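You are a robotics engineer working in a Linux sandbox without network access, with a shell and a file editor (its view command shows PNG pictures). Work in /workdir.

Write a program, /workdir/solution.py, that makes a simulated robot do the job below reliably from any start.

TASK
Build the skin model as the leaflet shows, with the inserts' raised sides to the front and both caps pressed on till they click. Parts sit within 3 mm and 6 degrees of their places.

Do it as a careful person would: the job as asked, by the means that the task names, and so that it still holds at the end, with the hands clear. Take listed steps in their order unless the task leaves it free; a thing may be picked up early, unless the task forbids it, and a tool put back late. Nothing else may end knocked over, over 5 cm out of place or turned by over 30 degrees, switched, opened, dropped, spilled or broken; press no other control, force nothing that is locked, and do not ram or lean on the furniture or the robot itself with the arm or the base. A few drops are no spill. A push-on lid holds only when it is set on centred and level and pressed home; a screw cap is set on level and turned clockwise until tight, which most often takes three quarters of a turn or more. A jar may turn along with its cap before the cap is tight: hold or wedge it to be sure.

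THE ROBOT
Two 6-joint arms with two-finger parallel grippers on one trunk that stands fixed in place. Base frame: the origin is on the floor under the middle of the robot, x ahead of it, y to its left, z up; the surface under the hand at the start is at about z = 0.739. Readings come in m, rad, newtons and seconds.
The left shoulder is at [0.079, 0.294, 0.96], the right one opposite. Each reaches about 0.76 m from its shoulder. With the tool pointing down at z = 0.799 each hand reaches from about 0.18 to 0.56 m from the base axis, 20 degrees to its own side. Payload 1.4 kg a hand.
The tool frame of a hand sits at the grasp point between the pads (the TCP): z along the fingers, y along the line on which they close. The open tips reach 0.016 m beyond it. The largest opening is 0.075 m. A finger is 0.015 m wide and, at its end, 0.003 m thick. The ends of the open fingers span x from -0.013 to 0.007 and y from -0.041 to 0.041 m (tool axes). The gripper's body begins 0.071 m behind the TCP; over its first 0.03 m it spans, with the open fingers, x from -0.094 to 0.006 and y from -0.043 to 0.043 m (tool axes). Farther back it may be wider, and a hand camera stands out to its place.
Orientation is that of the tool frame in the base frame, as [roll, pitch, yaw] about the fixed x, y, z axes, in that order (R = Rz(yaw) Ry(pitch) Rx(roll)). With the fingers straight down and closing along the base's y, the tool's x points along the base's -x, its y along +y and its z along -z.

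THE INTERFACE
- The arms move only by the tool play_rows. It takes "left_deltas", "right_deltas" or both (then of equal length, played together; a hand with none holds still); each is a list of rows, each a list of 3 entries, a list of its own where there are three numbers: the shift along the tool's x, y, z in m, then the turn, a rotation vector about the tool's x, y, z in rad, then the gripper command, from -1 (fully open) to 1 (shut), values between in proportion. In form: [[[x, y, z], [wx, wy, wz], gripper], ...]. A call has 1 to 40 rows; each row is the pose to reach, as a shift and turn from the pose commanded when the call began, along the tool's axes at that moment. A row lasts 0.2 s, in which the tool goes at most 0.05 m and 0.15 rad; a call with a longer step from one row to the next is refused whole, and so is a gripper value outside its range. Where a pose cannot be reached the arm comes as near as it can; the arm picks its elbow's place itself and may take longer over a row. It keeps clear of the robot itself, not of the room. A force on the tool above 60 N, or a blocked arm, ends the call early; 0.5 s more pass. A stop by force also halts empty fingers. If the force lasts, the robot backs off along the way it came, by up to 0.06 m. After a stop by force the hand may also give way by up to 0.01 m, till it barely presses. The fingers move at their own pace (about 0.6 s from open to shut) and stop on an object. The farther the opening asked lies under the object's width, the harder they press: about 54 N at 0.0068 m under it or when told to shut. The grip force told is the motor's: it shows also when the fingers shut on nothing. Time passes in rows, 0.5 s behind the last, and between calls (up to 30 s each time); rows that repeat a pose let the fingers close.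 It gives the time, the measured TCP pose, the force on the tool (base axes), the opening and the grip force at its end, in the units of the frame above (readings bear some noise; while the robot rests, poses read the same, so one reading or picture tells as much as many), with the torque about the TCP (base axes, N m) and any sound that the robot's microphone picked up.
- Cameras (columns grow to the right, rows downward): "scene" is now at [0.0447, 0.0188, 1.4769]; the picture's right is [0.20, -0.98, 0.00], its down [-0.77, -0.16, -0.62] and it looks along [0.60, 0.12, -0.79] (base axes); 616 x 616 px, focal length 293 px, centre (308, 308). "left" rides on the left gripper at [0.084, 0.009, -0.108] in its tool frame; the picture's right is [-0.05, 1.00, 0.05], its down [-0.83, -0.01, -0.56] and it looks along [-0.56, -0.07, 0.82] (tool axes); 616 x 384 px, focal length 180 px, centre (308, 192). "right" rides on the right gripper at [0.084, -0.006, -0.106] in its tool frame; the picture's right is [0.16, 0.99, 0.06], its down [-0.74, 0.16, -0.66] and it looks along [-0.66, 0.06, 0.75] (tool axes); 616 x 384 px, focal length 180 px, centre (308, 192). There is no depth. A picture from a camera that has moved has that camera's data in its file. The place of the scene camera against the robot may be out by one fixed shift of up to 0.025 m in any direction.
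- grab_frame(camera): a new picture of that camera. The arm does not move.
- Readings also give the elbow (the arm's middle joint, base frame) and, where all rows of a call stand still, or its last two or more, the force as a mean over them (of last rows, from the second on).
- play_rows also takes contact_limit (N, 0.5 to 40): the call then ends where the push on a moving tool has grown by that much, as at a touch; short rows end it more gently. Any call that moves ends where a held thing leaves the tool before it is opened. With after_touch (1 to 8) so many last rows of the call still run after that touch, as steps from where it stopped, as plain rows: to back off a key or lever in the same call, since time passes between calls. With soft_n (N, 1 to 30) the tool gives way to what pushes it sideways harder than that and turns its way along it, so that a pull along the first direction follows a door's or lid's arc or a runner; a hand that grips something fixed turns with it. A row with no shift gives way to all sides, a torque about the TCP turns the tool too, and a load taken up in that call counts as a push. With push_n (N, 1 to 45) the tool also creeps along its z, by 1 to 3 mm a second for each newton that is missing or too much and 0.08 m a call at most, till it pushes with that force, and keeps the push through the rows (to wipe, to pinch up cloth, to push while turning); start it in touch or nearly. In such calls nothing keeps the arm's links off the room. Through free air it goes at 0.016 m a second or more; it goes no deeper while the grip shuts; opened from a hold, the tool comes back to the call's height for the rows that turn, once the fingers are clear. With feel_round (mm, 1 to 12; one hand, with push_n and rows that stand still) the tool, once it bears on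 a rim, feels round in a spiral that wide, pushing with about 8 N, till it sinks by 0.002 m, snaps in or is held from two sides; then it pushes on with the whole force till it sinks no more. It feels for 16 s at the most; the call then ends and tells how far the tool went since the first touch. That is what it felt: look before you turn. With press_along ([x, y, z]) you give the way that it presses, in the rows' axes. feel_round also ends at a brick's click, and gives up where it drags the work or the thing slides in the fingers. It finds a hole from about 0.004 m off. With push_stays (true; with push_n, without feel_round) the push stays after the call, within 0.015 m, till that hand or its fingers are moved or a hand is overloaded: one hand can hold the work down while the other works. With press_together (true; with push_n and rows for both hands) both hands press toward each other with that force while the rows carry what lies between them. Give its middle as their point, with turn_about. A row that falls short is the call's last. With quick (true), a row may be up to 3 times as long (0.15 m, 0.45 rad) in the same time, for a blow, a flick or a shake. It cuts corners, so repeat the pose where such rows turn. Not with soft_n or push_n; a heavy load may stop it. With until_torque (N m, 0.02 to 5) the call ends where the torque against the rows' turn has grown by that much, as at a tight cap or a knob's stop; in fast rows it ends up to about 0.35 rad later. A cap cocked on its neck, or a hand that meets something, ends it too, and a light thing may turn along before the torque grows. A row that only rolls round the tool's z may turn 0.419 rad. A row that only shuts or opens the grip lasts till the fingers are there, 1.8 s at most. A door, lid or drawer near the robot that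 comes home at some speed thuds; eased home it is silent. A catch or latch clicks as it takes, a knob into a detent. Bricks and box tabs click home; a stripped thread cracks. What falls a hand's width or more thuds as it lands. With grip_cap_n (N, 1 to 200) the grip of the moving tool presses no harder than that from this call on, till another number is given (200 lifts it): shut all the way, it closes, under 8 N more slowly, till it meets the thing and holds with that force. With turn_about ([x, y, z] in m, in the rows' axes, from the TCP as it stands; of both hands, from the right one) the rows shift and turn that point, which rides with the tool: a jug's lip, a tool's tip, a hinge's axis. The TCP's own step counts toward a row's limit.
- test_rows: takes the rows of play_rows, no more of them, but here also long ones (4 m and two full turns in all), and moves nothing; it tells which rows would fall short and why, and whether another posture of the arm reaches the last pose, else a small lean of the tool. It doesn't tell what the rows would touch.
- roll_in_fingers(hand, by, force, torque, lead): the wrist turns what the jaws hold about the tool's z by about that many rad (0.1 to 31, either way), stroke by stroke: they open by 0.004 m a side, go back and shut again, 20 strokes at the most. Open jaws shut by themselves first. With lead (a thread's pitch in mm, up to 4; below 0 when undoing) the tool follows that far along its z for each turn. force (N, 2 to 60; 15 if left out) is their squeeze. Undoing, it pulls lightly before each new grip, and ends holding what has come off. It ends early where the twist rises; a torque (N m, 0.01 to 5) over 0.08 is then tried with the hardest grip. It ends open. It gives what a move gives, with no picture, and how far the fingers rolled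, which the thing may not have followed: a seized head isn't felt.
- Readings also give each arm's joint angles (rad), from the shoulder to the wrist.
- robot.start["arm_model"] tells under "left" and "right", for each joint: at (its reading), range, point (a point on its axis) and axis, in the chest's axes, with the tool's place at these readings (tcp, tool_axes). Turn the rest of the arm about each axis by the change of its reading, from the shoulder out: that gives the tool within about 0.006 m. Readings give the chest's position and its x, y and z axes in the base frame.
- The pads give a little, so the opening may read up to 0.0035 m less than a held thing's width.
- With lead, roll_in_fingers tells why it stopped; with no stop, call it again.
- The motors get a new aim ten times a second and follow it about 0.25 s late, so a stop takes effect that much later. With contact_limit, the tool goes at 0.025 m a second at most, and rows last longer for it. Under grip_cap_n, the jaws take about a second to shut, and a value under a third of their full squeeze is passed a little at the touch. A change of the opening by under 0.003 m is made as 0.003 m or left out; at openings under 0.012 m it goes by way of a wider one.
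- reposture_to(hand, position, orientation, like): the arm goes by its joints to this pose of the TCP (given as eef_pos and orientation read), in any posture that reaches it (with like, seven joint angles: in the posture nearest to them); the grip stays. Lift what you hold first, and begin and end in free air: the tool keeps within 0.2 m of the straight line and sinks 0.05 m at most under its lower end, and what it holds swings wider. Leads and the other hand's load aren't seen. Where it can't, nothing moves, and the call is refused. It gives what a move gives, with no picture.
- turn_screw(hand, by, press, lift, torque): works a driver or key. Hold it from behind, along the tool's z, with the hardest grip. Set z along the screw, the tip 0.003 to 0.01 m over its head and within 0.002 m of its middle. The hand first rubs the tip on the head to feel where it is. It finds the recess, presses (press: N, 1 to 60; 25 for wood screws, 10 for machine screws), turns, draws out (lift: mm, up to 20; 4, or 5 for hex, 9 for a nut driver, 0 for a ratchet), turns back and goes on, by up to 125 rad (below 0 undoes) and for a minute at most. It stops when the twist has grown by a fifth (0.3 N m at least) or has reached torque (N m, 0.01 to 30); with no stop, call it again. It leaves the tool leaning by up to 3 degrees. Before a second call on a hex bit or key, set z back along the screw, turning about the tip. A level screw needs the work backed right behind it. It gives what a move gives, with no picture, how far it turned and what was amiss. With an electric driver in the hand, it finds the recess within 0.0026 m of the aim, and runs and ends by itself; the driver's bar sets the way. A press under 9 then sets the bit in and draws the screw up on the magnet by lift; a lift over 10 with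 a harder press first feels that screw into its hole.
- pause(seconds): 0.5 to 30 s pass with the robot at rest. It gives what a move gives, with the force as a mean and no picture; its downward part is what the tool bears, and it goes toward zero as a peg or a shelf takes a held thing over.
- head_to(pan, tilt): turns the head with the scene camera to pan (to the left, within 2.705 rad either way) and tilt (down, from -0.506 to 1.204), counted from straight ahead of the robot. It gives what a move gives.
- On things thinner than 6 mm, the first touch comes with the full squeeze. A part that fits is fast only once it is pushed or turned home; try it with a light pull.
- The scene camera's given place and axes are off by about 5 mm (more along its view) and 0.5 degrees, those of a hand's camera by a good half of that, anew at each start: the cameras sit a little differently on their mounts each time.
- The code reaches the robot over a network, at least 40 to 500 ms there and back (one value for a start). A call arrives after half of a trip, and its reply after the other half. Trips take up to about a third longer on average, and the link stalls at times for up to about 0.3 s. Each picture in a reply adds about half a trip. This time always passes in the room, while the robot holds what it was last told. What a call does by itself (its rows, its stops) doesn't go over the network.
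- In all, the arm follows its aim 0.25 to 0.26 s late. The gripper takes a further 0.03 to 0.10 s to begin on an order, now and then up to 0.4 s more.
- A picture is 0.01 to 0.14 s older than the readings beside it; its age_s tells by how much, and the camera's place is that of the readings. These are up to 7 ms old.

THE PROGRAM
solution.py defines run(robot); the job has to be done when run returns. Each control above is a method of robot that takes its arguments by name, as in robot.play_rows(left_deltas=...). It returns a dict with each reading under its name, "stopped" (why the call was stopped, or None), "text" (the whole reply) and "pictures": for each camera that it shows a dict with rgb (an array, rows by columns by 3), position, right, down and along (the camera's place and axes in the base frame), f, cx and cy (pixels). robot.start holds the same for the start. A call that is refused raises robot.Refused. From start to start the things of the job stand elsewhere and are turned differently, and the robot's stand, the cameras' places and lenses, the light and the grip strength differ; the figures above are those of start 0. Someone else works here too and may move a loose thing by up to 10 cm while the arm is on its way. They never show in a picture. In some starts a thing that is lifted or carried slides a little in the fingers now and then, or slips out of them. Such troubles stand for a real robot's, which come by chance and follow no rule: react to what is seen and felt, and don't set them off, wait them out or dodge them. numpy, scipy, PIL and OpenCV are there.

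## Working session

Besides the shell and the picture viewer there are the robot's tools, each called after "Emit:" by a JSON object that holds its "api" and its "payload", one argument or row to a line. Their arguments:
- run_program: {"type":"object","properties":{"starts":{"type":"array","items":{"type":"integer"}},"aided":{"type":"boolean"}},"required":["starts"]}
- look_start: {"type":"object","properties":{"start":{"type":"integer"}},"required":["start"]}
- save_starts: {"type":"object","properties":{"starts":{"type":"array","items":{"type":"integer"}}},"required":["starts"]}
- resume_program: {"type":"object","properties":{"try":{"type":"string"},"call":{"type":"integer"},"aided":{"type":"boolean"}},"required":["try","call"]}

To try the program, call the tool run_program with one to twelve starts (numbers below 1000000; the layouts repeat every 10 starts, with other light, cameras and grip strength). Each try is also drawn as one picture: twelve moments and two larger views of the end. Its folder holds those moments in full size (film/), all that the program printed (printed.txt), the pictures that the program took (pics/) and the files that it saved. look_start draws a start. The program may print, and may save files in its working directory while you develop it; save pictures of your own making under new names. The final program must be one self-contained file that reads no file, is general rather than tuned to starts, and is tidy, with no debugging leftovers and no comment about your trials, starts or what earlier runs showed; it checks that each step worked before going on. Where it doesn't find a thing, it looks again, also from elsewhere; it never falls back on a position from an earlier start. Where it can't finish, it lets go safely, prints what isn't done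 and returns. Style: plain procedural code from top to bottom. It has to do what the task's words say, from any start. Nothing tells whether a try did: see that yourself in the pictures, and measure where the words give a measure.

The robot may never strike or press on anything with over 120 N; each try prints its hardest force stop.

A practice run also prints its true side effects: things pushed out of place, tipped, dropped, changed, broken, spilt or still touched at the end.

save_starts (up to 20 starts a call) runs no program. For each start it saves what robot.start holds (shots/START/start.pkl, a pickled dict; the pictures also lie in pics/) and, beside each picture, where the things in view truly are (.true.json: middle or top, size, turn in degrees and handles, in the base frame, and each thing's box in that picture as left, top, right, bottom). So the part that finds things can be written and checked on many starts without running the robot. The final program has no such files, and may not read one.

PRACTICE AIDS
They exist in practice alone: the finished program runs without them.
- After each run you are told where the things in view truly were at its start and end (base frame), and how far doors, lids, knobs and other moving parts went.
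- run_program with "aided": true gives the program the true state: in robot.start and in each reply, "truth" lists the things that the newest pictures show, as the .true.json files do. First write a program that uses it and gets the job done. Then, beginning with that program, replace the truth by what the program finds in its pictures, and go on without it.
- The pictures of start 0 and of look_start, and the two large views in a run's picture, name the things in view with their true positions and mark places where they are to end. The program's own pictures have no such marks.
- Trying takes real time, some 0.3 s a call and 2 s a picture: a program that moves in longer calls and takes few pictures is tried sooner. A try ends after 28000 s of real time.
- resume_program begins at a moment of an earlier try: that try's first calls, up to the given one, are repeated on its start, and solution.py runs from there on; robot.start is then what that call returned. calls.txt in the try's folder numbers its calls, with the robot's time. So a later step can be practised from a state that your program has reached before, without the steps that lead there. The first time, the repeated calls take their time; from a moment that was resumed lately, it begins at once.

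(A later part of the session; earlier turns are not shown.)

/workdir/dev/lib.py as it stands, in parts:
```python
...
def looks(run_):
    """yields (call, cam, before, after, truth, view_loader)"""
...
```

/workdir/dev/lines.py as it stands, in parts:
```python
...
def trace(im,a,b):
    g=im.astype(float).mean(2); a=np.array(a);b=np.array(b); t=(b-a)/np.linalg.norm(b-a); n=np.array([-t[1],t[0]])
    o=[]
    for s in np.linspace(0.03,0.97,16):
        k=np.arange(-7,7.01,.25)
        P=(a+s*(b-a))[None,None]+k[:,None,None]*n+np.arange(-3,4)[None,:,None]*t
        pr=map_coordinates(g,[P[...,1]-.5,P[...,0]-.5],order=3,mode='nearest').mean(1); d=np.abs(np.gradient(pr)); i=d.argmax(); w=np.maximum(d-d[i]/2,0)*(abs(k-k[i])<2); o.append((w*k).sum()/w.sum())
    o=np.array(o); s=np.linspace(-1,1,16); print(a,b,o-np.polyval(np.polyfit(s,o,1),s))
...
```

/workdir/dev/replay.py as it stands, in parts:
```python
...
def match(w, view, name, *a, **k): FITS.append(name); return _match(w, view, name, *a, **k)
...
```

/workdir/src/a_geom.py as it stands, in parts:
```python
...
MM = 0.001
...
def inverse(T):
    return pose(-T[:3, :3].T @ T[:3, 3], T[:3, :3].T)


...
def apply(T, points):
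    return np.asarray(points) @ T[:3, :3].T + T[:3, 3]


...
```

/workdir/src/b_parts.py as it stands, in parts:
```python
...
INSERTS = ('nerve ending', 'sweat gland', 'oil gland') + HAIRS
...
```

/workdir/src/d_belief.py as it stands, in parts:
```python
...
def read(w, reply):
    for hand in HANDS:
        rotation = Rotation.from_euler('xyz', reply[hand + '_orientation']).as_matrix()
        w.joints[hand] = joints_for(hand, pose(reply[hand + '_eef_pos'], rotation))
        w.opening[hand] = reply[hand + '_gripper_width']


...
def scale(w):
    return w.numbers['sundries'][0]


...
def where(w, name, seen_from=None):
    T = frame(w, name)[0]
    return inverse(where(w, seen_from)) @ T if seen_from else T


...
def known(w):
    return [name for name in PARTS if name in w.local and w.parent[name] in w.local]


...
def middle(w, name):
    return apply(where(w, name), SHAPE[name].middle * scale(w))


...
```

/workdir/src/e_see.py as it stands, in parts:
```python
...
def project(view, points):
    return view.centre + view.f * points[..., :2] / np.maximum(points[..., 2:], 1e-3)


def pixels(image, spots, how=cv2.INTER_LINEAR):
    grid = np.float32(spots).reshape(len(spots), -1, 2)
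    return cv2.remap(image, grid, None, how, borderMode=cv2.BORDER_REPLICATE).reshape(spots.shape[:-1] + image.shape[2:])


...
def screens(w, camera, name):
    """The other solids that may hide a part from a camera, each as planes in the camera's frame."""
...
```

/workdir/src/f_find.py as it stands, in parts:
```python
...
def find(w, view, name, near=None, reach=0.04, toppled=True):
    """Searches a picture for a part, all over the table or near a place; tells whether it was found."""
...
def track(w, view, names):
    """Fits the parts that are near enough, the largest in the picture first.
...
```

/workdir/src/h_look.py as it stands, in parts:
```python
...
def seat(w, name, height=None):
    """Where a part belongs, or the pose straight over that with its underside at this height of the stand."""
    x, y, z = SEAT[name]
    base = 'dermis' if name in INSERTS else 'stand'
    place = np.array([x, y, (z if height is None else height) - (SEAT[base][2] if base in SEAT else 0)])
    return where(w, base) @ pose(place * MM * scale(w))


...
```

```bash
cd /workdir && cat src/h_look.py src/i_handle.py
```

```text
# ---------------------------------------------------------------- looking

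TRAY_BORDER = 45 * MM


def seat(w, name, height=None):
    """Where a part belongs, or the pose straight over that with its underside at this height of the stand."""
    x, y, z = SEAT[name]
    base = 'dermis' if name in INSERTS else 'stand'
    place = np.array([x, y, (z if height is None else height) - (SEAT[base][2] if base in SEAT else 0)])
    return where(w, base) @ pose(place * MM * scale(w))


def mouth(name):
    """The height at which a part meets what guides it."""
    if name in INSERTS:
        return SEAT['epidermis'][2]
    return SEAT['left hair'][2] + HAIR_TOP if name == 'epidermis' else PIN_TOP


def offset(w, name):
    """How far a part is off its seat: sideways at the worse end, and upward."""
    T = inverse(seat(w, name)) @ where(w, name)
    arm = 0 if name in CAPS else 10 * MM if name in INSERTS else 45 * MM
    return norm(T[:2, 3]) + arm * abs(heading(T)), T[2, 3]


def look(w, camera):
    """Takes a picture and follows the known parts in it."""
    picture = w.robot.grab_frame(camera=camera)['pictures'][camera]
    view = make_view(camera + ' camera', picture)
    if view.camera not in w.local:
        believe(w, view.camera, None, camera_pose(picture), spread(12, 0.7))
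    view.seen = track(w, view, [name for name in known(w) if name in w.sure])
    return view


def on_seat(w, view, name):
    """Searches a picture for a part in its seat, or hanging on the way into it; tells whether it was found."""
    if 'stand' not in w.sure:
        return False
    found = []
    for height in np.arange(SEAT[name][2], mouth(name), 12):
        T = inverse(where(w, 'stand')) @ seat(w, name, height)
        doubt = spread((0.25, 0.25, 4), 0.7 if height == SEAT[name][2] else (2, 2, 0.7))
        trial = copy_of(w)
        believe(trial, name, 'stand', T, doubt)
        solids = screens(trial, view.camera, name)
        fit = match(trial, view, name, solids)
        if (sound(fit) and fit.surprise < 4.5 and fit.colour > 0.4
                and (inverse(seat(w, name)) @ where(w, view.camera) @ fit.pose)[2, 3] > -3 * MM
                and (name not in INSERTS or pattern(w, view, name, fit.pose, solids) > 0)):
            found.append((worth(fit) + 0.1 * (height == SEAT[name][2]), T, doubt, fit))
    if found:
        _, T, doubt, fit = max(found, key=lambda one: one[0])
        believe(w, name, 'stand', T, doubt)
        accept(w, fit)
    return bool(found)


def nearer_hand(place):
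    return 'left' if place[1] > 0.02 else 'right'


def viewpoint(w, hand, place, swing, height):
    """A pose from which the hand's camera sees a place just under the fingertips."""
    yaw = 0.6 * bearing(hand, place) + swing
    heights, points = relief(w, None, 10 * MM), gripper_points(WIDEST)
    for pitch in np.arange(0 if norm(place - SHOULDER[hand]) < 0.33 else 15, 46, 5) * DEG:
        T = pointing(place + turn(yaw * UP) @ [0.5 * height, 0, height], yaw, pitch)
        T = shifted(z=max(0, lift_needed(heights, T, points) + 15 * MM)) @ T
        if reachable(w, hand, shifted(z=STROKE) @ T, 0.05):
            break
    return within_reach(w, hand, T)


def look_at(w, hand, place, swing=0., height=55 * MM):
    make_way(w, hand, place)
    travel(w, hand, viewpoint(w, hand, place, swing, height))
    if w.grip[hand] > -1:
        grip(w, hand, WIDEST)
    return look(w, hand)


def spot(w, view, names, toppled):
    """Searches a picture from afar for these parts."""
    for name in names:
        if name not in w.local and find(w, view, name, toppled=toppled):
            unsettle(w, name, 2)
            if not small(name):
                w.sure.add(name)


def seek(w, names, toppled=True):
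    """Searches for parts with the head's camera, and for what that does not show with the hands' cameras."""
    for hand in HANDS:
        park(w, hand)
    overview = look(w, 'scene')
    spot(w, overview, names, toppled)
    for x, y in product((0.56, 0.36), (0.36, -0.24, 0.06, -0.42, 0.52)):
        if any(name not in w.local for name in names):
            place = np.array([x, y, table_height(w)])
            spot(w, look_at(w, nearer_hand(place), place, height=0.16), names, toppled)
    return overview


def locate(w, name):
    """Makes sure from close by where a part lies and how it is turned."""
    for swing in np.array([0, 15, -15, 30, -30, 0, 45, -45, 0, 20]) * DEG:
        if name not in w.local:
            seek(w, [name])
        if name not in w.local:
            break
        place, before = middle(w, name), where(w, name)
        view = look_at(w, nearer_hand(place), place, swing)
        if name in SEAT and norm((place - seat(w, name)[:3, 3])[:2]) < 0.05 and on_seat(w, view, name):
            return
        if view.seen.get(name) and (name in CAPS or pattern(w, view, name, where(w, name, view.camera), []) > 0):
            return
        w.sure.discard(name)
        if not (find(w, view, name, place) or find(w, view, name, place, 0.14)):
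            forget(w, name)
        elif (norm(middle(w, name) - place) < 0.04
              and np.diag(inverse(before) @ where(w, name))[2 * (name in CAPS):].min() > np.cos(30 * DEG)):
            w.sure.add(name)
            return
    raise Mishap(f'the {name} was not found')


def free_room(w, view):
    """A map of how far each spot of the table is from the trays and from things that are not of the kit."""
    kit = np.zeros(view.rgb.shape[:2], np.float32)
    for name in known(w):
        kit[patch(view, apply(where(w, name, view.camera), 1.1 * SHAPE[name].skin))] = 1
    _, s, v, kit = cv2.split(from_above(w, view, np.dstack([view.hsv, kit]), 0))
    bare = (kit > 0) | ((s < np.median(s) + 0.2) & (v > 0.5 * np.median(v)))
    room = cv2.distanceTransform(cv2.medianBlur(np.uint8(bare), 3), cv2.DIST_L2, 3) * CELL
    for group in (LAYERS[:3], LAYERS[3:] + INSERTS + CAPS):
        points = [apply(where(w, name), SHAPE[name].corners)[:, :2] for name in group if name in w.local]
        if points:
            centre, size, angle = cv2.minAreaRect(np.float32(np.concatenate(points)))
            on_tray = apply(turned(z=-angle * DEG), GRID - (*centre, 0))[..., :2]
            room = np.minimum(room, (np.abs(on_tray) - np.array(size) / 2).max(2) - TRAY_BORDER)
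    return room


def survey(w):
    """Finds the parts, and learns how the hands' cameras sit."""
    for hand in HANDS:
        fit = match(w, make_view(hand + ' camera', w.robot.start['pictures'][hand]), 'fingers')
        if sound(fit):
            accept(w, fit)
    w.robot.head_to(pan=0.1, tilt=0.95)
    overview = seek(w, PARTS, toppled=False)
    for hand in HANDS:
        places = [middle(w, name) for name in known(w) if name == 'stand' or nearer_hand(middle(w, name)) == hand]
        if places:
            look_at(w, hand, np.mean(places, axis=0), height=0.13)
    w.room = free_room(w, overview)
# ---------------------------------------------------------------- picking up and putting down
# A plan names a hand, its hold (the tool's pose in the part's frame), the opening and the width to be gripped.

def holds(w, hand, name, T):
    """The holds in which a part can be fitted, best first, and the width between the fingers."""
    if name in LAYERS:
        xs, z, pitches = {'muscle': ((16, 28), 4.5, (24, 19)), 'fat': ((4, 20, -14), 6, (14, 22, 7)),
                          'dermis': ((-14, 15), 14, (10, 20, 0)), 'epidermis': ((0, 12, -12, 24), 3, (10, 18, 2))}[name]
        tips, yaws, width = [(x * SIDE[hand], 0, z) for x in xs], [0 if hand == 'left' else 180], 2 * SIZE[name][1]
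    elif name in INSERTS:
        tips, yaws, pitches, width = [(0, 0.5, 21)], [90], (18, 25, 10, 32), 2 * SIZE[name][0]
    else:
        yaws = (bearing(hand, T[:3, 3]) - heading(T)) / DEG + np.array([0, 30, -30, 60, -60, 90])
        tips, pitches, width = [(0, 0, 2)], (10, 17, 24, 31), 2 * SIZE[name][0]
    size = MM * scale(w)
    return [pointing(np.array(tip) * size, yaw * DEG, pitch * DEG)
            for tip, yaw, pitch in product(tips, yaws, pitches)], width * size


def tool_for(w, hand, name, height=None, hold=None):
    """The tool's pose that has the part over its seat."""
    T, hold = seat(w, name, height), inverse(w.local[name]) if hold is None else hold
    if name in CAPS:
        T = T @ turned(z=wrap(bearing(hand, T[:3, 3]) + np.pi - heading(T @ hold)))
    return T @ hold


def workable(w, hand, T, spare=0.):
    """Whether the arm can make its stroke down to this pose, clear of the beam that carries the arms."""
    if not all(reachable(w, hand, shifted(z=height) @ T, spare) for height in (0, STROKE)):
        return False
    x, _, z = apply(T, BODY).T
    return not ((x < 0.135) & (z > 0.8) & (z < 0.91)).any()


def plan_pick(w, name, T, spare=0., heights=None):
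    """A plan by which a part that stands like T can be taken and then fitted."""
    if tilt(T) > 30 * DEG:
        return None
    heights = relief(w, name, 2.5 * MM) if heights is None else heights
    first = nearer_hand(T[:3, 3])
    for hand, twist, slack in product((first, OTHER[first]), np.array([0, 4, -4, 8, -8, 12, -12]) * DEG, (24, 12)):
        poses, width = holds(w, hand, name, T)
        for hold in poses:
            tips = pose(apply(hold, TIP * UP))
            hold = tips @ turned(z=twist) @ inverse(tips) @ hold
            if (workable(w, hand, T @ hold, spare)
                    and workable(w, hand, tool_for(w, hand, name, mouth(name) + 10, hold), 0.05)
                    and lift_needed(heights, T @ hold, gripper_points(width + slack * MM)) < 2 * MM):
                return hand, hold, width + slack * MM, width + 15 * MM * abs(twist)
    return None


def take_hold(w, hand, name, point):
    """Believes a part to be held with this point between the pads, which may have turned it square to them."""
    w.taken_from = where(w, name)
    T = where(w, name, hand)
    T[1, 3] -= apply(T, point)[1]
    askew = 0 if name in ROUND else np.arccos(min(np.abs(T[1, :3]).max(), 1)) / DEG
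    believe(w, name, hand, T, spread(0.5, 0.8 + 0.6 * askew), PADS)
    unsettle(w, name, 2)


def pick(w, name, hand, hold, opening, width):
    """Takes a part by this plan and lifts it."""
    make_way(w, hand, middle(w, name))
    for _ in range(3):
        aim = where(w, name) @ hold
        travel(w, hand, within_reach(w, hand, shifted(z=32 * MM) @ aim))
        grip(w, hand, opening)
        if not look(w, hand).seen.get(name):
            w.sure.discard(name)
            raise Mishap(f'the {name} is not where it was')
        if norm((where(w, name) @ hold - aim)[:3, 3]) < 6 * MM:
            break
    for _ in range(3):
        come_down(w, hand, where(w, name) @ hold, learn=0.8)
        if norm((where(w, name) @ hold - where(w, hand))[:3, 3]) < 2 * MM:
            break
    grip(w, hand, 0)
    if not -5 * MM < w.opening[hand] - width < 3 * MM:
        grip(w, hand, opening)
        w.sure.discard(name)
        raise Mishap(f'the fingers missed the {name}')
    take_hold(w, hand, name, apply(hold, TIP * UP))
    rise(w, hand, STROKE)


def let_go(w, hand, gap):
    """Opens the fingers by a gap and lifts them clear."""
    grip(w, hand, w.opening[hand] + gap)
    w.lag[hand] = USUAL_LAG
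    rise(w, hand, 30 * MM)


def put(w, hand, name, T):
    """Sets the held part down in this pose."""
    make_way(w, hand, T[:3, 3])
    travel(w, hand, shifted(z=(25 if name == 'stand' else 15) * MM) @ T @ inverse(w.local[name]))
    unsettle(w, name, 1)
    look(w, hand)
    goal = T @ inverse(w.local[name])
    come_down(w, hand, shifted(z=8 * MM) @ goal)
    move(w, hand, goal, pace=3 * MM)
    w.lag[hand] = (w.lag[hand] + USUAL_LAG) / 2
    move(w, hand, shifted(z=-2 * MM) @ goal, pace=3 * MM)
    lay(w, name, T, spread((4, 4, 2), (1, 1, 4)))
    let_go(w, hand, 24 * MM)


def handy(T):
    """Whether both hands can work on a stand with this pose."""
    return 0.305 < T[0, 3] < 0.375 and -0.04 < T[1, 3] < 0.1 and abs(wrap(heading(T) + np.pi / 2)) < 10 * DEG


def plan_carry(w, site):
    """A plan by which the stand can be taken by a pin and carried to a site."""
    T, heights = where(w, 'stand'), relief(w, None, 2.5 * MM)
    height = max([80] + [SEAT[name][2] + SIZE[name][2] + 12 for name in LAYERS if w.parent.get(name) == 'stand'])
    first = nearer_hand(T[:3, 3])
    for hand, swing, pitch in product((first, OTHER[first]), (0, -25, 25, -50, 50), (30, 38, 46, 20)):
        pin = np.array([*PINS[hand == 'right'], min(height, PIN_TOP - 2)]) * MM * scale(w)
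        ahead = (bearing(hand, apply(T, pin)) - heading(T) + bearing(hand, apply(site, pin)) - heading(site)) / 2
        hold = pointing(pin, ahead + swing * DEG, pitch * DEG) @ shifted(z=TIP / 2)
        if (all(workable(w, hand, shifted(z=z) @ at @ hold, 0.05) for at in (T, site) for z in (0, 0.035))
                and lift_needed(heights, T @ hold, gripper_points(40 * MM)) < 0):
            return hand, hold, 40 * MM, 6 * MM * scale(w)
    return None


def bring_stand(w):
    """Carries the stand by a pin to a free place where both hands can work on it."""
    for _ in range(3):
        if 'stand' not in w.sure or not handy(where(w, 'stand')):
            locate(w, 'stand')
        T, heights = where(w, 'stand'), relief(w, 'stand', 20 * MM)
        if handy(T):
            return

        def cost(site):
            points = apply(site, SHAPE['stand'].skin * scale(w))
            return (norm(site[:2, 3] - (0.34, 0.02)) + 10 * max(0, 15 * MM - w.room[cells(points)].min())
                    + 10 * (heights[cells(points)].max() - table_height(w)))

        site = min((shifted(x, y, table_height(w)) @ turned(z=-np.pi / 2)
                    for x in (0.32, 0.33, 0.34, 0.36) for y in np.arange(-0.02, 0.081, 0.01)), key=cost)
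        plan = plan_carry(w, site)
        if plan is None:
            return
        pick(w, 'stand', *plan)
        corner = shifted(y=max(0, 0.8 * (T[1, 3] - site[1, 3]))) @ site
        come_down(w, plan[0], shifted(z=30 * MM) @ T @ inverse(w.local['stand']))
        make_way(w, plan[0], site[:3, 3])
        move(w, plan[0], shifted(z=35 * MM) @ corner @ inverse(w.local['stand']), rising=True)
        put(w, plan[0], 'stand', site)
        locate(w, 'stand')


def pull(w, name, distance):
    """Hooks the open fingertips behind a far layer and draws it toward its front."""
    T, size = where(w, name), np.array(SIZE[name]) * MM * scale(w)
    hand = nearer_hand(T[:3, 3])
    depth = min(size[2] - 5 * MM, 18 * MM)
    for pitch in np.arange(10, 52, 4) * DEG:
        hook = pointing((0, size[1] + 6 * MM / np.cos(pitch) + depth * np.tan(pitch), size[2] - depth), np.pi / 2, pitch)
        behind = shifted(y=5 * MM) @ hook
        if workable(w, hand, T @ behind, 0.05):
            break
    travel(w, hand, shifted(z=STROKE) @ T @ behind)
    if not look(w, hand).seen.get(name):
        w.sure.discard(name)
        raise Mishap(f'the {name} is not where it was')
    T = where(w, name)
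    come_down(w, hand, T @ behind)
    w.lag[hand] = PULLING_LAG
    move(w, hand, T @ shifted(y=-distance) @ hook, pace=6 * MM)
    end = T @ shifted(y=(inverse(T) @ where(w, hand) - hook)[1, 3])
    lay(w, name, end, spread((6, 6, 1), (0.3, 0.3, 5)))
    w.lag[hand] = USUAL_LAG
    move(w, hand, shifted(z=30 * MM) @ end @ shifted(y=5 * MM) @ behind, rising=True)


def any_holds(w, name):
    """Holds from all round a part's middle, each with the width between the fingers."""
    x, y, height = np.array(SIZE[name]) * MM * scale(w)
    ways = [(np.eye(4), 2 * y), (turned(x=np.pi / 2), height) if name in LAYERS else (turned(z=np.pi / 2), 2 * x)]
    return [(shifted(z=height / 2) @ way @ turned(y=angle * DEG) @ turned(z=roll) @ shifted(z=2 * MM - TIP), width)
            for (way, width), angle, roll in product(ways, range(0, 360, 5), (0, np.pi))]


def better_turns(name, T):
    """Turns in which to set down a part that lies like T, the most useful first.

    Best is upright, or so nearly that it falls upright; else laid out for the next hold to do that.
    """
    def tipped(axis, short):
        return turned(*unit(np.cross(axis, UP)) * max(0, np.arccos(min(axis[2], 1)) - short * DEG)) @ pose(rotation=T[:3, :3])

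    swings = [turned(z=swing * DEG) for swing in sorted(range(-160, 181, 20), key=abs)]
    if T[2, 2] > -0.5 or name in CAPS:
        facing = turned(z=-np.pi / 2 - heading(tipped(T[:3, 2], 0)))
        shorts = (0,) if T[2, 2] > 0.8 else (0, 5, 10) if name in INSERTS else (25, 40, 46, 51)
        yield from (swing @ facing @ tipped(T[:3, 2], short) for swing, short in product(swings, shorts))
    k = np.abs(T[2, :3]).argmax()
    flat = T if name in CAPS else tipped(T[:3, k] * np.sign(T[2, k]), 0)
    rolls = [(0, 90), (0, -90), (90, 0), (-90, 0), (75, 0), (-75, 0)] if flat[2, 2] < -0.94 else []
    for (x, y), swing in product(rolls + [(0, 0)], swings):
        yield swing @ flat @ turned(x * DEG, y * DEG)


def plan_rearrangement(w, name):
    """A plan for taking a part that lies badly, and a pose on the free table in which it will lie better."""
    T, heights, around = where(w, name), relief(w, name, 2.5 * MM), relief(w, name, 30 * MM)
    rims = np.maximum(heights, table_height(w) + 10 * MM * (w.room < 15 * MM)) + 6 * MM

    def lift(hand, tool, opening, spare=0.03):
        if not workable(w, hand, tool, spare):
            return np.inf
        return max(lift_needed(heights, tool, gripper_points(opening)), lift_needed(rims, tool, BODY), 0)

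    plans = [(hand, hold, width + slack * MM, width) for slack in (22, 10) for hand in HANDS
             for hold, width in any_holds(w, name) if lift(hand, T @ hold, width + slack * MM) < 2 * MM]
    sites = sorted(product((0.24, 0.28, 0.32, 0.36), (0.18, 0.24, 0.3, 0.36)), key=lambda site: norm(np.subtract(site, (0.3, 0.26))))
    for rest, (x, y), side in product(better_turns(name, T), sites, HANDS):
        goal = resting(w, name, rest, np.array([x, y * SIDE[side]]), table_height(w))
        under = cells(apply(goal, SHAPE[name].skin[::5] * scale(w)))
        next_hold = pointing((x, y * SIDE[side], table_height(w) + 8 * MM), np.arctan2(-goal[1, 2], -goal[0, 2]), 43 * DEG)
        if (w.room[under].min() > 10 * MM and around[under].max() < table_height(w) + MM
                and (goal[2, 2] > 0.5 or lift(side, next_hold, WIDEST, 0.12) < 2 * MM)):
            for plan in sorted(plans, key=lambda plan: (T @ plan[1])[2, 2] + (goal @ plan[1])[2, 2] + 20 * (plan[3] - plan[2])):
                height = lift(side, goal @ plan[1], plan[3] + 24 * MM) if plan[0] == side else np.inf
                if height < (30 if name in CAPS else 2) * MM:
                    return plan, shifted(z=height) @ goal
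    w.sure.discard(name)
    raise Mishap(f'the {name} lies where the fingers cannot take it')


def fetch(w, name):
    """Gets a part into a hand, in a hold with which it can be fitted, unless it is found on its seat."""
    for _ in range(8):
        locate(w, name)
        if w.parent[name] == 'stand':
            return
        T = where(w, name)
        plan = plan_pick(w, name, T)
        if plan:
            return pick(w, name, *plan)
        pulls = (distance for distance in np.arange(0.005, 0.2, 0.01) if name in LAYERS and T[0, 3] > 0.53
                 and plan_pick(w, name, T @ shifted(y=-distance), 0.02, np.zeros(GRID.shape[:2])))
        distance = next(pulls, None)
        if distance:
            pull(w, name, distance + 18 * MM)
        else:
            plan, goal = plan_rearrangement(w, name)
            pick(w, name, *plan)
            put(w, plan[0], name, goal)
            w.sure.discard(name)
    raise Mishap(f'the {name} could not be taken')
```

```bash
cd /workdir && cat src/j_build.py; cat dev/replay.py; cat dev/dbg.py
```

```text
# ---------------------------------------------------------------- building

def watch(w, hand, name):
    """Puts a hand beside the stand so that its camera sees the work near the picture's side."""
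    side, T = SIDE[hand], where(w, 'stand')
    if small(name):
        away = 0.18 - 0.45 * side * SEAT[name][0] * MM
    else:
        away = max(0.195, 0.12 + (-side * apply(inverse(w.local[name]), gripper_points(0))[:, 0]).max())
    goal = T @ pointing((-side * (away + w.elbow_room), 0.015, 0.105), np.pi / 2 - side * 15 * DEG, 25 * DEG)
    goal = shifted(z=max(0, lift_needed(relief(w, None, 10 * MM), goal, gripper_points(0)) + 10 * MM)) @ goal
    if norm(goal[:3, 3] - where(w, hand)[:3, 3]) > 12 * MM:
        travel(w, hand, goal)
    if w.grip[hand] < 0.5:
        grip(w, hand, 14 * MM)


def inspect(w, hand, name, doubt):
    """Looks at the held part and the stand with both hands' cameras."""
    unsettle(w, name, doubt)
    unsettle(w, 'stand', doubt ** 1.5)
    views = [look(w, hand), look(w, OTHER[hand])]
    if not any(view.seen.get(part) for view in views for part in ('stand',) + LAYERS if part != name
               and 'stand' in (part, w.parent.get(part))):
        w.sure.discard('stand')
        raise Mishap('the stand is not where it was')
    if not any(view.seen.get(name) for view in views):
        raise Mishap(f'the {name} has shifted in the fingers')


def line_up(w, hand, name):
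    """Brings the held part just over its way in."""
    inspect(w, hand, name, 1)
    for allowed in (1.2, 1.2, 1.5, 1.5, 2, 2.5):
        if not reachable(w, hand, tool_for(w, hand, name, mouth(name) + 6)):
            break
        for learn in (1, 0.6):
            come_down(w, hand, tool_for(w, hand, name, mouth(name) + 6), learn=learn)
        inspect(w, hand, name, 0.2)
        if offset(w, name)[0] < allowed * MM:
            return
    raise Mishap(f'the {name} could not be lined up')


def sunk(w, name):
    """How far a part has gone into what guides it."""
    return (mouth(name) - SEAT[name][2]) * MM * scale(w) - offset(w, name)[1]


def enter(w, hand, name):
    """Strokes down till the part goes in, trying round about the place that was seen."""
    for attempt in range(12):
        if attempt % 3 == 0:
            line_up(w, hand, name)
        x, y, twist = w.random.normal(size=3) * min(0.2 * attempt, 0.7)
        aside = shifted(x * MM, y * MM) @ turned(z=twist * (3 if name in INSERTS else 0.5) * DEG)
        goal = seat(w, name) @ aside @ inverse(seat(w, name)) @ tool_for(w, hand, name, mouth(name) + 6)
        come_down(w, hand, goal, deeper=(14 if small(name) else 19) * MM)
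        if w.clicked or sunk(w, name) > (3 if small(name) else 6) * MM:
            inspect(w, hand, name, 0.6)
            if w.clicked or (sunk(w, name) > 2 * MM and offset(w, name)[0] < 4 * MM):
                return
        come_down(w, hand, goal, learn=0.5)
    distrust(w)
    raise Mishap(f'the {name} does not go in')


def fit_in(w, hand, name):
    """Takes the held part to the stand, lowers it into its seat and lets it go."""
    if SIDE[hand] * (where(w, hand)[1, 3] - middle(w, 'stand')[1]) > 0:
        watch(w, OTHER[hand], name)
    travel(w, hand, within_reach(w, hand, tool_for(w, hand, name, mouth(name) + 22)))
    watch(w, OTHER[hand], name)
    enter(w, hand, name)
    goal = tool_for(w, hand, name)
    if name in CAPS:
        press(w, hand, goal, 25)
    else:
        lift = lift_needed(relief(w, name, 0), goal, gripper_points(w.opening[hand] + 4 * MM)) + 2 * MM
        move(w, hand, shifted(z=np.clip(lift, 0, offset(w, name)[1])) @ goal, pace=5 * MM)
    believe(w, name, 'stand', inverse(where(w, 'stand')) @ seat(w, name), spread(1, 1))
    w.sure.discard(name)
    let_go(w, hand, 10 * MM)
    unsettle(w, 'stand', 1)
    if not on_seat(w, look(w, hand), name):
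        raise Mishap(f'the {name} is not in its place')


def push_home(w, name):
    """Presses with the fingertips on a part that hangs over its seat or has not clicked."""
    top = apply(seat(w, name), SIZE[name][2] * MM * scale(w) * UP)
    hand = nearer_hand(top)
    yaw = heading(seat(w, name)) + np.pi / 2 if name in INSERTS else bearing(hand, top)
    goal = pointing(top, yaw, 5 * DEG)
    make_way(w, hand, top)
    travel(w, hand, shifted(z=offset(w, name)[1] + 15 * MM) @ goal)
    grip(w, hand, (7 if name in CAPS else 13) * MM)
    come_down(w, hand, shifted(z=offset(w, name)[1] + 5 * MM) @ goal)
    press(w, hand, goal, 60 if name in CAPS else 10)
    rise(w, hand, 30 * MM)
    locate(w, name)


def home(w, name):
    return w.parent[name] == 'stand' and (w.clicked if name in CAPS else offset(w, name)[1] < 2.5 * MM)


def empty_hands(w):
    """Sets down what the hands hold where it was taken from."""
    for hand in HANDS:
        if held_by(w, hand):
            put(w, hand, held_by(w, hand), w.taken_from)


def step(w, name):
    """Fits one part, with fresh tries after a mishap; tells whether it is in its place."""
    w.clicked, tries_in_this_hold = False, 0
    for _ in range(6):
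        try:
            if tries_in_this_hold != 1 or 'stand' not in w.sure or not holder(w, name):
                tries_in_this_hold = 0
                empty_hands(w)
                bring_stand(w)
                fetch(w, name)
            if holder(w, name):
                w.clicked, tries_in_this_hold = False, tries_in_this_hold + 1
                fit_in(w, holder(w, name), name)
            if not home(w, name):
                push_home(w, name)
            if home(w, name):
                w.sure = w.sure - {name} if small(name) else w.sure | {name}
                return True
        except (Mishap, w.robot.Refused) as mishap:
            print(f'Trying again: {mishap}.')
    return False


def clear_hands(w):
    for action in (empty_hands, empty_hands, lambda w: park(w, 'left'), lambda w: park(w, 'right')):
        try:
            action(w)
        except (Mishap, w.robot.Refused) as mishap:
            print(f'While clearing the hands, {mishap}.')


def build(w, missing):
    """Works through the leaflet's stages. A part that fails is tried again after the others of its stage."""
    for stage in STAGES:
        for name in stage * 2:
            if name in missing and step(w, name):
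                missing.remove(name)
        if any(name in missing for name in stage):
            break
    clear_hands(w)
    print(f'Not fitted: {", ".join(missing)}.' if missing else 'The skin model is built.')


def run(robot):
    w = new_world(robot)
    take_over_arms(w)
    survey(w)
    build(w, [name for stage in STAGES for name in stage])
# replay.py [-v] [upto=N|name] runs... : replays the belief with the present code on logged pictures; error of held part vs stand before each peck
exec(open('/workdir/dev/lib.py').read())
opts = dict(a.split('=') for a in sys.argv[1:] if '=' in a); V = '-v' in sys.argv
import inspect as _ins
SRC = {}
def edit(f, a, b):
    s = SRC.get(f) or _ins.getsource(globals()[f]); assert a in s, (f, a); SRC[f] = s.replace(a, b); exec(SRC[f], globals())
for _f in opts.get('patch', '').split(','): _f and exec(open(_f).read())
def name_in(text): return next((n for n in PARTS[::-1] if ' ' + n in ' ' + text), None)
def replay(run):
    L = {l[0]: l for l in looks(run)}; calls = {c[0]: c for c in pickle.load(open(run + '/log.pkl', 'rb'))['calls']}
    w = L[min(L)][2]; w.random = np.random.default_rng(int(opts.get('seed', 0))); done = min(L); out = []; doubt = None; mode = None; stats = []; last = None; part = prev = None; weak = []
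    lines = [(int(l[:4]), l[5:].strip()) for l in open(run + '/trace.txt') if l[:4].strip().isdigit() and int(l[:4]) <= max(L)]
    for i, (n, text) in enumerate(lines):
        for k in range(done + 1, n + 1):
            if k in calls and 'left_eef_pos' in calls[k][3]:
                before = dict(w.joints); read(w, calls[k][3])
                for h in HANDS:
                    if h + '_deltas' in calls[k][2]:
                        d = norm(w.joints[h] - before[h]); shake(w, h, 0.02 + (d + 0.13 * text.startswith('down')) / 1.5 + d / 0.3)
        done = max(done, n); word = text.split()[0]
        if word == '====':
            part = name_in(text)
            if part == opts.get('upto'): break
        if word == '##' and ('slipped' in text or 'missed' in text or 'not found' in text) or n > int(opts.get('n', 9999)): break
        if word in ('pick', 'put', 'pull', 'fit_in', 'locate'): mode, name = word, name_in(text)
        if word == 'line_up': doubt = 1
        if word == 'grip' and mode == 'pick' and text.split()[2] == '0':
            hand = 'left' if text.split()[1] == 'l' else 'right'; nxt = L[min(k for k in L if k > n)][2]
            if nxt.parent.get(name) != hand: break
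            T = where(w, name, hand); c = apply(inverse(nxt.local[name]), TIP * UP); T[1, 3] -= apply(T, c)[1]
            if 'take_hold' in globals(): take_hold(w, hand, name, c)
            else: believe(w, name, hand, T, spread(0.5, 0.7)); unsettle(w, name, 2)
        if word == 'let_go' and mode == 'put': lay(w, name, where(L[min(k for k in L if k > n)][2], name), spread((4, 4, 2), (1, 1, 4)))
        if word == 'let_go' and mode == 'fit_in':
            believe(w, name, 'stand', inverse(where(w, 'stand')) @ seat(w, name), spread(1, 1)); unsettle(w, 'stand', 1); mode = 'seat'
        if word == 'move' and mode == 'pull': lay(w, name, where(L[min(k for k in L if k > n)][2], name), spread((6, 6, 1), (0.3, 0.3, 5)))
        if text.endswith('deeper'):
            doubt = 0.6
            if last is not None: out.append((name, last)); last = None
        if word == 'look':
            _, cam, bef, aft, truth, load = L[n]; w.sure = set(bef.sure)
            if n < 9 and all(h in w.local and h in bef.local for h in HAIRS) and norm(middle(w, HAIRS[0]) - middle(bef, HAIRS[0])) > 0.05:
                a, b = HAIRS; w.local[a], w.local[b] = w.local[b], w.local[a]; k = np.arange(UNKNOWNS); k[SLOT[a]], k[SLOT[b]] = k[SLOT[b]].copy(), k[SLOT[a]].copy(); w.cov = w.cov[k][:, k]
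            if mode == 'put': unsettle(w, name, 1)
            if mode == 'fit_in' and cam == w.parent[name]: unsettle(w, name, doubt); unsettle(w, 'stand', doubt ** 1.5); doubt = 0.2
            view = load()
            if view.camera not in w.local: believe(w, view.camera, None, camera_pose(json.load(open(sorted(glob.glob(run + '/pics/*_scene.json'))[1]))), spread(12, 0.7))
            FITS.clear(); view.seen = track(w, view, [k for k in known(w) if k in w.sure]); stats += ACC; acc = list(ACC); ACC.clear()
            weak += [f'{n}{k[:4]}' for k in view.seen if not view.seen[k]]
            if view.seen.get('stand') and w.parent['stand'] == 'table':
                es = errors(w, truth, ['stand']).get('stand'); tr = [t['centre'] for t in truth if tname(t) == 'stand']
                if es is not None:
                    if prev is not None and tr == prev[1] and norm((es - prev[0])[:2]) > 5 and n > 12: weak.append(f'{n}JUMP')
                    prev = es, tr
            h = held_by(w, 'left') or held_by(w, 'right'); e = errors(w, truth, [k for k in (h, 'stand', 'dermis') if k and w.parent.get(k) in (HANDS + ('stand',) if k != 'stand' else ('table',))])
            base = 'dermis' if 'dermis' in e and h != 'dermis' else 'stand'
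            if mode == 'fit_in' and h in e and base in e:
                up = where(w, 'stand')[:3, 2]; dz = (middle(w, h) - middle(w, base))[2] / MM + 21 * (h in HAIRS) - 54 * (base == 'stand')
                e[h][:2] -= up[:2] * dz + np.cross(UP, middle(w, h) - middle(w, base))[:2] / MM * e[base][3] * DEG
            if mode == 'fit_in' and h in e and base in e: last = np.r_[n, (e[h] - e[base])[:4], e[h][4]]
            if V: print(n, cam[0], *[f'{k[:4]}({s:.2f} {c:.2f} {u:.1f} x{FITS.count(k)})' for k, s, c, u in acc], [k for k in view.seen if not view.seen[k]] or '', last.round(1)[1:] if last is not None and last[0] == n else e.get('stand', np.zeros(0))[:3].round())
            if str(n) in opts.get('draw', '').split(','): cv2.imwrite(f't/r{n}.png', draw(w, view, int(opts.get('z', 3))))
        if word == 'find':
            nm = name_in(text)
            if cam == 'scene':
                forget(w, nm); spot(w, view, [nm], False)
            elif nm in w.local and 'True' in text: find(w, view, nm, middle(w, nm)) or find(w, view, nm, middle(w, nm), 0.14)
            ACC.clear()
        if word == 'on_seat' and 'True' in text:
            if not on_seat(w, view, name): weak.append(f'{n}SEAT')
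            ACC.clear()
    return out, stats, weak
FITS, ACC = [], []; _match, _accept = match, accept
def match(w, view, name, *a, **k): FITS.append(name); return _match(w, view, name, *a, **k)
def accept(w, fit): ACC.append((fit.frame, fit.support, fit.colour, fit.surprise)); _accept(w, fit)
def job(run):
    out, stats, weak = replay(run); first = {}
    for nm, e in out: first.setdefault(nm, []).append(e)
    bad = [f"{nm[:5]}@{int(e[0])}{e[1:].round(1)}" for nm, es in first.items() for e in es[:1] if norm(e[1:3]) > 1.7 or (abs(e[4]) > 2 or abs(e[5]) > 2.5) and nm not in CAPS]
    return run, [(nm, e) for nm, es in first.items() for e in es[:2]], stats, bad, weak
if __name__ == '__main__':
    import multiprocessing as mp
    runs = [a for a in sys.argv[1:] if a.startswith('runs') and os.path.exists(a + '/log.pkl')]; E = []; S = []; U = []
    for run, es, stats, bad, weak in (map(job, runs) if len(runs) == 1 else mp.Pool(2).imap(job, runs)):
        E += es; S += stats; U += weak; low = [round(float(s[1]), 2) for s in stats if s[0] == 'stand'][:10]; low = [x for x in low if x < 0.72]
        if bad or low or any(x[-4:].isupper() for x in weak): print(run[1:].replace('uns/0', '').replace('start', ''), low or '', *[' '.join(b.split()) for b in bad], *[x for x in weak if x[-4:].isupper()], end='; ', flush=True)
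    import collections; print('\nunseen', dict(collections.Counter(x.lstrip('0123456789') for x in U)))
    for g in (LAYERS, INSERTS, CAPS):
        e = np.array([e[1:] for nm, e in E if nm in g])
        if len(e): print(g[0], len(e), 'mean', e.mean(0), 'sd', e.std(0))
    print(*['%s %.3f/%.2f' % (k[:4], *np.mean([s[1::2] for s in S if s[0] == k], 0)) for k in PARTS if any(s[0] == k for s in S)])
# ---- dev only
np.set_printoptions(legacy='1.25')
import pickle, traceback, time as _time
np.set_printoptions(precision=2, suppress=True, linewidth=220)
D = SimpleNamespace(n=0, log=[], truth=[], depth=0, fits=[], t=0, last=None, calls=[], checkpoints={})
def _snap(w, skip=('robot', 'room')):
    return pickle.dumps({k: np.float16(v) if k == 'room' else v for k, v in vars(w).items() if k not in skip})
def _p(*a): D.lines.append(f'{D.n:4d} ' + ' ' * D.depth + ' '.join(map(str, a)))
D.lines = []
_print = print
def print(*a): _p('##', *a)
def _tn(t):
    n = t['name'].replace('skin model ', '').replace(' layer', '').replace(' insert', '').replace(' cap', '')
    return 'hair' if n.startswith('hair') else n
class _Spy:
    def __init__(s, r): s.r = r; s.start = r.start; s.Refused = r.Refused
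    def __getattr__(s, k):
        def f(**kw):
            D.n += 1; r = getattr(s.r, k)(**kw)
            if k == 'grab_frame': D.truth = r.get('truth', [])
            else:
                D.last = r; D.t = r.get('time_s', D.t)
                D.calls.append((D.n, k, kw, {a: b for a, b in r.items() if a not in ('pictures', 'truth')}))
                odd = [l for l in r.get('text', '').split('\n') if l and not l.startswith(('left_', 'right_', 'time_s', 'chest', 'head pan', 'stops so far', 'left joints', 'right joints'))]
                if odd or r.get('stopped'): _p('!!', r.get('stopped'), odd)
            return r
        return f
def _wrap(name, after=None):
    f = globals().get(name)
    if f is None: return
    def g(w, *a, **k):
        if not after: _p(name, *[x for x in a if isinstance(x, str)]); D.depth += 1
        try: r = f(w, *a, **k)
        finally: D.depth -= not after
        if after: after(w, r, *a, **k)
        return r
    globals()[name] = g
def _moved(tag):
    def after(w, r, hand, *a, **k):
        goal = a[0]; T = where(w, hand); n = held_by(w, hand); s = ''
        if n in SEAT and 'stand' in w.local and (n not in INSERTS or w.parent.get('dermis') == 'stand'):
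            e = to_six(inverse(seat(w, n, mouth(n))) @ where(w, n)) / spread(1, 1)
            if norm(e[:2]) < 20: s = f'rel {e.round(1)}'
        _p(tag, hand[0], (T[:3, 3] / MM).round(), 'err', ((T - goal)[:3, 3] / MM).round(1), round(norm(to_six(inverse(T) @ goal)[3:]) / DEG, 1), 'F', np.array(D.last[hand + '_wrist_force']).round(), s, 'deeper' * bool(k.get('deeper')))
    return after
for _n in 'survey seek locate bring_stand pick put pull fetch fit_in line_up enter watch let_go park plan_rearrangement set_aside press check recover push_home'.split(): _wrap(_n)
_wrap('come_down', _moved('down')); _wrap('move', _moved('move'))
_wrap('offset', lambda w, r, n: w.parent[n] == 'stand' and _p('offset', np.array(r) / MM))
_wrap('on_seat', lambda w, r, v, n: _p('on_seat', r, [(round(f.support, 2), round(float(f.colour), 2), round(f.surprise, 1)) for m, f in D.fits[-9:] if f and m == n][:3]))
_wrap('grip', lambda w, r, h, o: _p('grip', h[0], round(o / MM), round(w.opening[h] / MM, 1)))
_wrap('find', lambda w, r, v, n, *a, **k: _p('find', n, r, *([(middle(w, n) / MM).round(), round(heading(where(w, n)) / DEG), round(tilt(where(w, n)) / DEG)] if r else []), *[(t['centre'], t['yaw'], t['tilt']) for t in D.truth if _tn(t) == n.replace('left ', '').replace('right ', '')]))
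_wrap('match', lambda w, r, v, n, *a, **k: D.fits.append((n, r)))
_look = look
def look(w, camera, *a, **k):
    before = _snap(w); D.fits = []; v = _look(w, camera, *a, **k); last = {}; cnt = {}
    for n, f in D.fits:
        if f: last[n] = f; cnt[n] = cnt.get(n, 0) + 1
    _p('look', camera[0], *[f"{n[:4]}{'+' if v.seen.get(n) else '-'}" + (f"({f.support:.2f} {f.colour:.2f} {f.surprise:.1f} x{cnt[n]} n{len(f.marks['line'])})" if cnt[n] > 1 else '') for n, f in last.items()])
    D.log.append((D.n, camera, before, _snap(w, ('robot', 'room', 'cov')), D.truth)); return v
_step = step
def step(w, name):
    D.checkpoints[D.n] = (name, _snap(w, ('robot',))); _p('==== STEP', name, 't', D.t)
    if name == globals().get('STOP_AT'): raise KeyboardInterrupt
    return _step(w, name)
_run = run
def run(robot):
    robot = _Spy(robot); t0 = _time.process_time()
    try:
        if 'RESUME' in globals():
            D.n, s, nm = RESUME; w = SimpleNamespace(robot=robot, **{**dict(elbow_room=0.), **pickle.loads(s)}); STEPS = list(sum(STAGES, ())); hasattr(w, 'room') or setattr(w, 'room', np.min([(np.abs(apply(inverse(T), GRID))[..., :2] - h).max(2) - .045 for T, h in w.trays], 0)); build(w, STEPS[STEPS.index(nm):])
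        else: _run(robot)
    except KeyboardInterrupt: pass
    except BaseException:
        _p('CRASH', traceback.format_exc()[-900:])
    finally:
        open('trace.txt', 'w').write('\n'.join(D.lines) + '\n')
        pickle.dump(dict(looks=D.log, calls=D.calls, checkpoints=D.checkpoints), open('log.pkl', 'wb'))
        import resource; _print('MB', resource.getrusage(0).ru_maxrss // 1024, 'cpu', round(_time.process_time() - t0), 'looks', len(D.log), [' '.join(l.replace('## Trying again: the','').split())[:40] for l in D.lines if '##' in l or 'CRASH' in l][-8:])
```

```bash
cd /workdir && cat dev/lib.py; cat dev/tfind3.py; cat dev/tfind.py; ls runs | tr '\n' ' '
```

```text
import glob, pickle, sys, os, time, json
for f in sorted(glob.glob('/workdir/src/*.py')): exec(compile(open(f).read(), f, 'exec'))
np.set_printoptions(precision=2, suppress=True, linewidth=220)
cv2.setNumThreads(1)
def tname(t):
    n = t['name'].replace('skin model ', '').replace(' layer', '').replace(' insert', '').replace(' cap', '')
    return 'hair' if n.startswith('hair') else n
def draw(w, view, z=3, names=None, rgb=None):
    im = cv2.resize(np.clip(view.rgb, 0, 255).astype(np.uint8), None, fx=z, fy=z, interpolation=cv2.INTER_CUBIC)
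    for n in names or known(w):
        m = visible_marks(view, n, where(w, w.parent[view.camera] if n == 'fingers' else n, view.camera), scale(w), screens(w, view.camera, n))
        for u in ((m['spot'] + 0.5) * z - 0.5).round().astype(int): im[u[1]:u[1] + 1 + (z > 3), u[0]:u[0] + 1 + (z > 3)] = (0, 255, 0)
    return im[..., ::-1] if view.camera[0] == 's' else im[::-1, ::-1, ::-1]
def errors(w, truth, names=None):
    out = {}
    for n in names or known(w):
        c = [t for t in truth if tname(t) == ('hair' if n in HAIRS else n)]
        if not c or n not in w.local: continue
        T = where(w, n); top = PIN_TOP if n == 'stand' else HAIR_TOP if n in HAIRS else SIZE[n][2]
        m = apply(T, [0, 0, top / 2 * MM * scale(w)]); t = min(c, key=lambda t: norm(m - t['centre']))
        out[n] = np.r_[(m - t['centre']) / MM, 0 if n in CAPS else wrap(heading(T) - t['yaw'] * DEG) / DEG, tilt(T) / DEG - t['tilt']]
    return out
def looks(run_):
    """yields (call, cam, before, after, truth, view_loader)"""
    L = pickle.load(open(run_ + '/log.pkl', 'rb'))['looks']; files = {}
    for cam in ('scene', 'left', 'right'):
        fs = sorted(glob.glob(f'{run_}/pics/*_{cam}.png'), key=lambda f: int(os.path.basename(f).split('_')[0]))
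        ns = [l[0] for l in L if l[1] == cam]
        files.update(zip(ns[::-1], fs[::-1]))
    def loader(n, cam):
        def f():
            p = json.load(open(files[n][:-4] + '.json')); p['rgb'] = cv2.imread(files[n])[..., ::-1]
            return make_view(cam + ' camera', p)
        return f
    for n, cam, b, a, truth in L:
        yield n, cam, SimpleNamespace(**pickle.loads(b)), SimpleNamespace(**pickle.loads(a)), truth, loader(n, cam)
# find on ordinary close looks with several seeds; caches cases.  usage: tfind3.py 'hair' seeds [draw]
exec(open('/workdir/dev/lib.py').read())
import re, multiprocessing as mp
def cases():
    out = []
    for r in sorted(glob.glob('runs/01[56]*') + glob.glob('runs/02[1-9]*')):
        if not os.path.exists(r + '/log.pkl'): continue
        want = {}; name = None
        for l in open(r + '/trace.txt'):
            m = re.match(r'\s*(\d+)\s+locate (.*)', l)
            if m: name = m[2].strip()
            m = re.match(r'\s*(\d+)\s+look [lr]', l)
            if m and name:
                if name not in want.values(): want[int(m[1])] = name
                name = None
        for n, cam, b, w, truth, load in looks(r):
            if n in want and truth:
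                f = load.__closure__[[*load.__code__.co_freevars].index('files')].cell_contents[n]; out.append((r[5:], n, want[n], cam, f, b, truth))
    return out
if not os.path.exists('tmp/cases.pkl'): pickle.dump(cases(), open('tmp/cases.pkl', 'wb'))
C = [c for c in pickle.load(open('tmp/cases.pkl', 'rb')) if re.search(sys.argv[1], f'{c[0]}:{c[1]} {c[2]}')]
J = []; _j = judge
def judge(*a): r = _j(*a); J.append(r); return r
def job(c):
    r, n, name, cam, f, w0, truth = c
    p = json.load(open(f[:-4] + '.json')); p['rgb'] = cv2.imread(f)[..., ::-1]; v = make_view(cam + ' camera', p)
    track(w0, v, [k for k in known(w0) if k in w0.sure and k != name]); out = []
    for seed in range(int(sys.argv[2])):
        w = pickle.loads(pickle.dumps(w0)); w.random = np.random.default_rng(seed); J.clear()
        ok = find(w, v, name, middle(w, name)) or find(w, v, name, middle(w, name), .14)
        e = errors(w, truth, [name]).get(name) if ok else np.full(5, 99.)
        if e is None: continue
        out.append(e)
        if abs(e[3]) > 6 or abs(e[4]) > 3:
            m = visible_marks(v, name, where(w, name, v.camera), scale(w), []); c0 = project(v, apply(where(w0, name, v.camera), SHAPE[name].middle)); z = 5 if small(name) else 1.4; lo = c0 - 200 / z
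            im = cv2.warpAffine(np.uint8(np.clip(v.rgb, 0, 255)), np.array([[z, 0, -lo[0] * z], [0, z, -lo[1] * z]]), (400, 400), flags=cv2.INTER_CUBIC)
            for u in ((m['spot'] - lo) * z).round().astype(int): cv2.circle(im, tuple(u.tolist()), 1, (0, 200, 0), -1)
            im = np.ascontiguousarray(im[::-1, ::-1, ::-1]); cv2.putText(im, f'{r} {n}', (4, 14), 0, 0.45, (0, 0, 255)); cv2.imwrite(f't/gal/{r}_{n}.png', im)
    return r, n, name, out
os.system('rm -rf t/gal; mkdir t/gal'); A = []
for r, n, name, out in mp.Pool(2).imap(job, C):
    A += out; bad = [e for e in out if abs(e[3]) > 6 or abs(e[4]) > 3]
    if bad: print(f'{r}:{n}', name[:5], len(bad), bad[0][3:].round(), end='; ')
A = np.array(A); g = (abs(A[:, 3]) <= 6) & (abs(A[:, 4]) <= 3); print('\n', (~g).sum(), 'of', len(A), 'yaw sd', A[g, 3].std().round(2))
exec(open('/workdir/dev/lib.py').read())
OFF = {}; ims = []; t0 = time.process_time(); good = 0; total = 0
bore = []
_wb = cap_roll
def cap_roll(w, v, name, T):
    global pattern
    p = pattern; vals = []
    pattern = lambda *a: (vals.append(p(*a)), vals[-1])[1]
    r = _wb(w, v, name, T); pattern = p; bore.append(round(float(np.arctanh(max(vals)) + .75) / 10, 3)); return r
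for r in sys.argv[1:]:
    for n, cam, b, w, truth, load in looks(r):
        tag = getattr(w, 'tag', None)
        if '016_start14' in r and n in (245, 247, 252): tag = ('epidermis', np.array([.53, -.09, .76]))
        if not tag: continue
        name, place = tag
        if os.environ.get('ONLY') and name not in os.environ['ONLY']: continue
        c = [t for t in truth if tname(t) == ('hair' if name in HAIRS else name)]
        if not c: continue
        t = min(c, key=lambda t: norm(t['centre'] - place))
        if norm(t['centre'] - place) > 0.14 or t['centre'][2] < .5: continue
        v = load(); ok = find(w, v, name, place) or find(w, v, name, place, 0.14)
        e = errors(w, truth, [name])[name] if ok else np.full(5, np.nan)
        e[:3] -= {'20': (-7, -2, 0), '22': (-8, 1, -5), '24': (-8, 3, 1), '26': (2, 8, 0), '14': (-3, 5, -3)}.get(r[-2:], 0)
        fine = norm(e[:3]) < 10 and abs(e[4]) < (20 if name in CAPS else 6) and (abs(e[3]) < 8 or abs(where(w, name)[2, 0]) > .9 or name in CAPS)
        if name in CAPS and ok: print('   ', name, t['tilt'], bore[-1], end='')
        good += fine; total += 1
        if not fine:
            print(len(ims), r[-2:], n, name, 'tilt', t['tilt'], 'off', round(norm((t['centre'] - place)[:2]) / MM), e.round())
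            z = 2 if small(name) else 1; im = draw(w, v, z, [name]); u = (v.size - 1 - project(v, apply(inverse(where(w, v.camera)), t['centre']))) * z
            im = cv2.getRectSubPix(np.ascontiguousarray(im), (190, 140), tuple(map(float, u))); cv2.putText(im, str(len(ims)), (3, 18), 0, .6, (255, 0, 255), 2); ims.append(im)
print(good, 'of', total, 'cpu', round(time.process_time() - t0))
ims += [ims[0] * 0] * (-len(ims) % 7); cv2.imwrite('t/a.png', np.vstack([np.hstack(ims[i:i + 7]) for i in range(0, len(ims), 7)]))
002_start1 003_start0 004_start0 005_start0 005_start1 005_start5 005_start7 007_start28 008_start2 008_start28 009_start3 010_start0 011_start0 012_start0 013_start0 014_start0 015_start1 015_start2 015_start3 015_start4 015_start5 015_start6 015_start7 015_start8 016_start10 016_start11 016_start12 016_start13 016_start14 016_start15 016_start17 016_start9 017_start17 018_start17 019_start20 019_start22 019_start24 019_start26 020_start21 020_start23 020_start25 020_start27 021_start30 021_start31 021_start32 021_start33 021_start34 021_start35 021_start36 021_start37 021_start38 021_start39 
```

```bash
cd /workdir && cat > dev/faces.py <<'EOF'
# mean unwarped front faces of the inserts: on the tray (first close look) and seated (on_seat look)
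exec(open('/workdir/dev/lib.py').read())
import re
X, Z = np.meshgrid(np.arange(-12, 12.01, .25), np.arange(38, -0.01, -.25))
out = {}
for r in sorted(glob.glob('runs/01[56]*') + glob.glob('runs/021*')):
    if not os.path.exists(r + '/log.pkl'): continue
    want = {}; name = None; lastlook = None
    for l in open(r + '/trace.txt'):
        m = re.match(r'\s*(\d+)\s+==== STEP (.*) t ', l)
        if m: name = m[2]
        m = re.match(r'\s*(\d+)\s+look [lr]', l)
        if m: lastlook = int(m[1])
        if name in INSERTS and 'on_seat True' in l: want[lastlook] = (name, 'seat')
        if name in INSERTS and re.match(r'\s*(\d+)\s+pick ' + name, l): want[lastlook] = (name, 'tray')
    for n, cam, b, w, truth, load in looks(r):
        if n in want:
            name, kind = want[n]; v = load()
            ww = b
            if kind == 'seat':
                track(ww, v, [k for k in known(ww) if k in ww.sure]); T = inverse(where(ww, v.camera)) @ seat(ww, name)
            else:
                if not find(ww, v, name, middle(ww, name)): continue
                T = where(ww, name, v.camera)
            out.setdefault((name, kind), []).append((r, n, T, scale(ww), v.f, v.centre, np.uint8(np.clip(v.rgb, 0, 255)), screens(ww, v.camera, name)))
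pickle.dump(out, open('tmp/faces.pkl', 'wb'))
rows = []
for kind in ('tray', 'seat'):
    row = []
    for name in INSERTS:
        ims = []
        for r, n, T, s, f, c, rgb, _ in out[name, kind]:
            v = SimpleNamespace(f=f, centre=c)
            im = pixels(np.float32(rgb), project(v, apply(T, np.dstack([X, X * 0 - 6.8, Z]) * MM * s))); ims.append(im / im.mean() * 140)
        row.append(cv2.resize(np.uint8(np.clip(np.mean(ims, 0), 0, 255)), None, fx=2, fy=2))
    rows.append(np.hstack(row))
cv2.imwrite('t/a.png', np.vstack(rows)[..., ::-1])
EOF
time ./py dev/faces.py
```

```text
real	1m6.974s
user	1m6.039s
sys	0m0.760s
```

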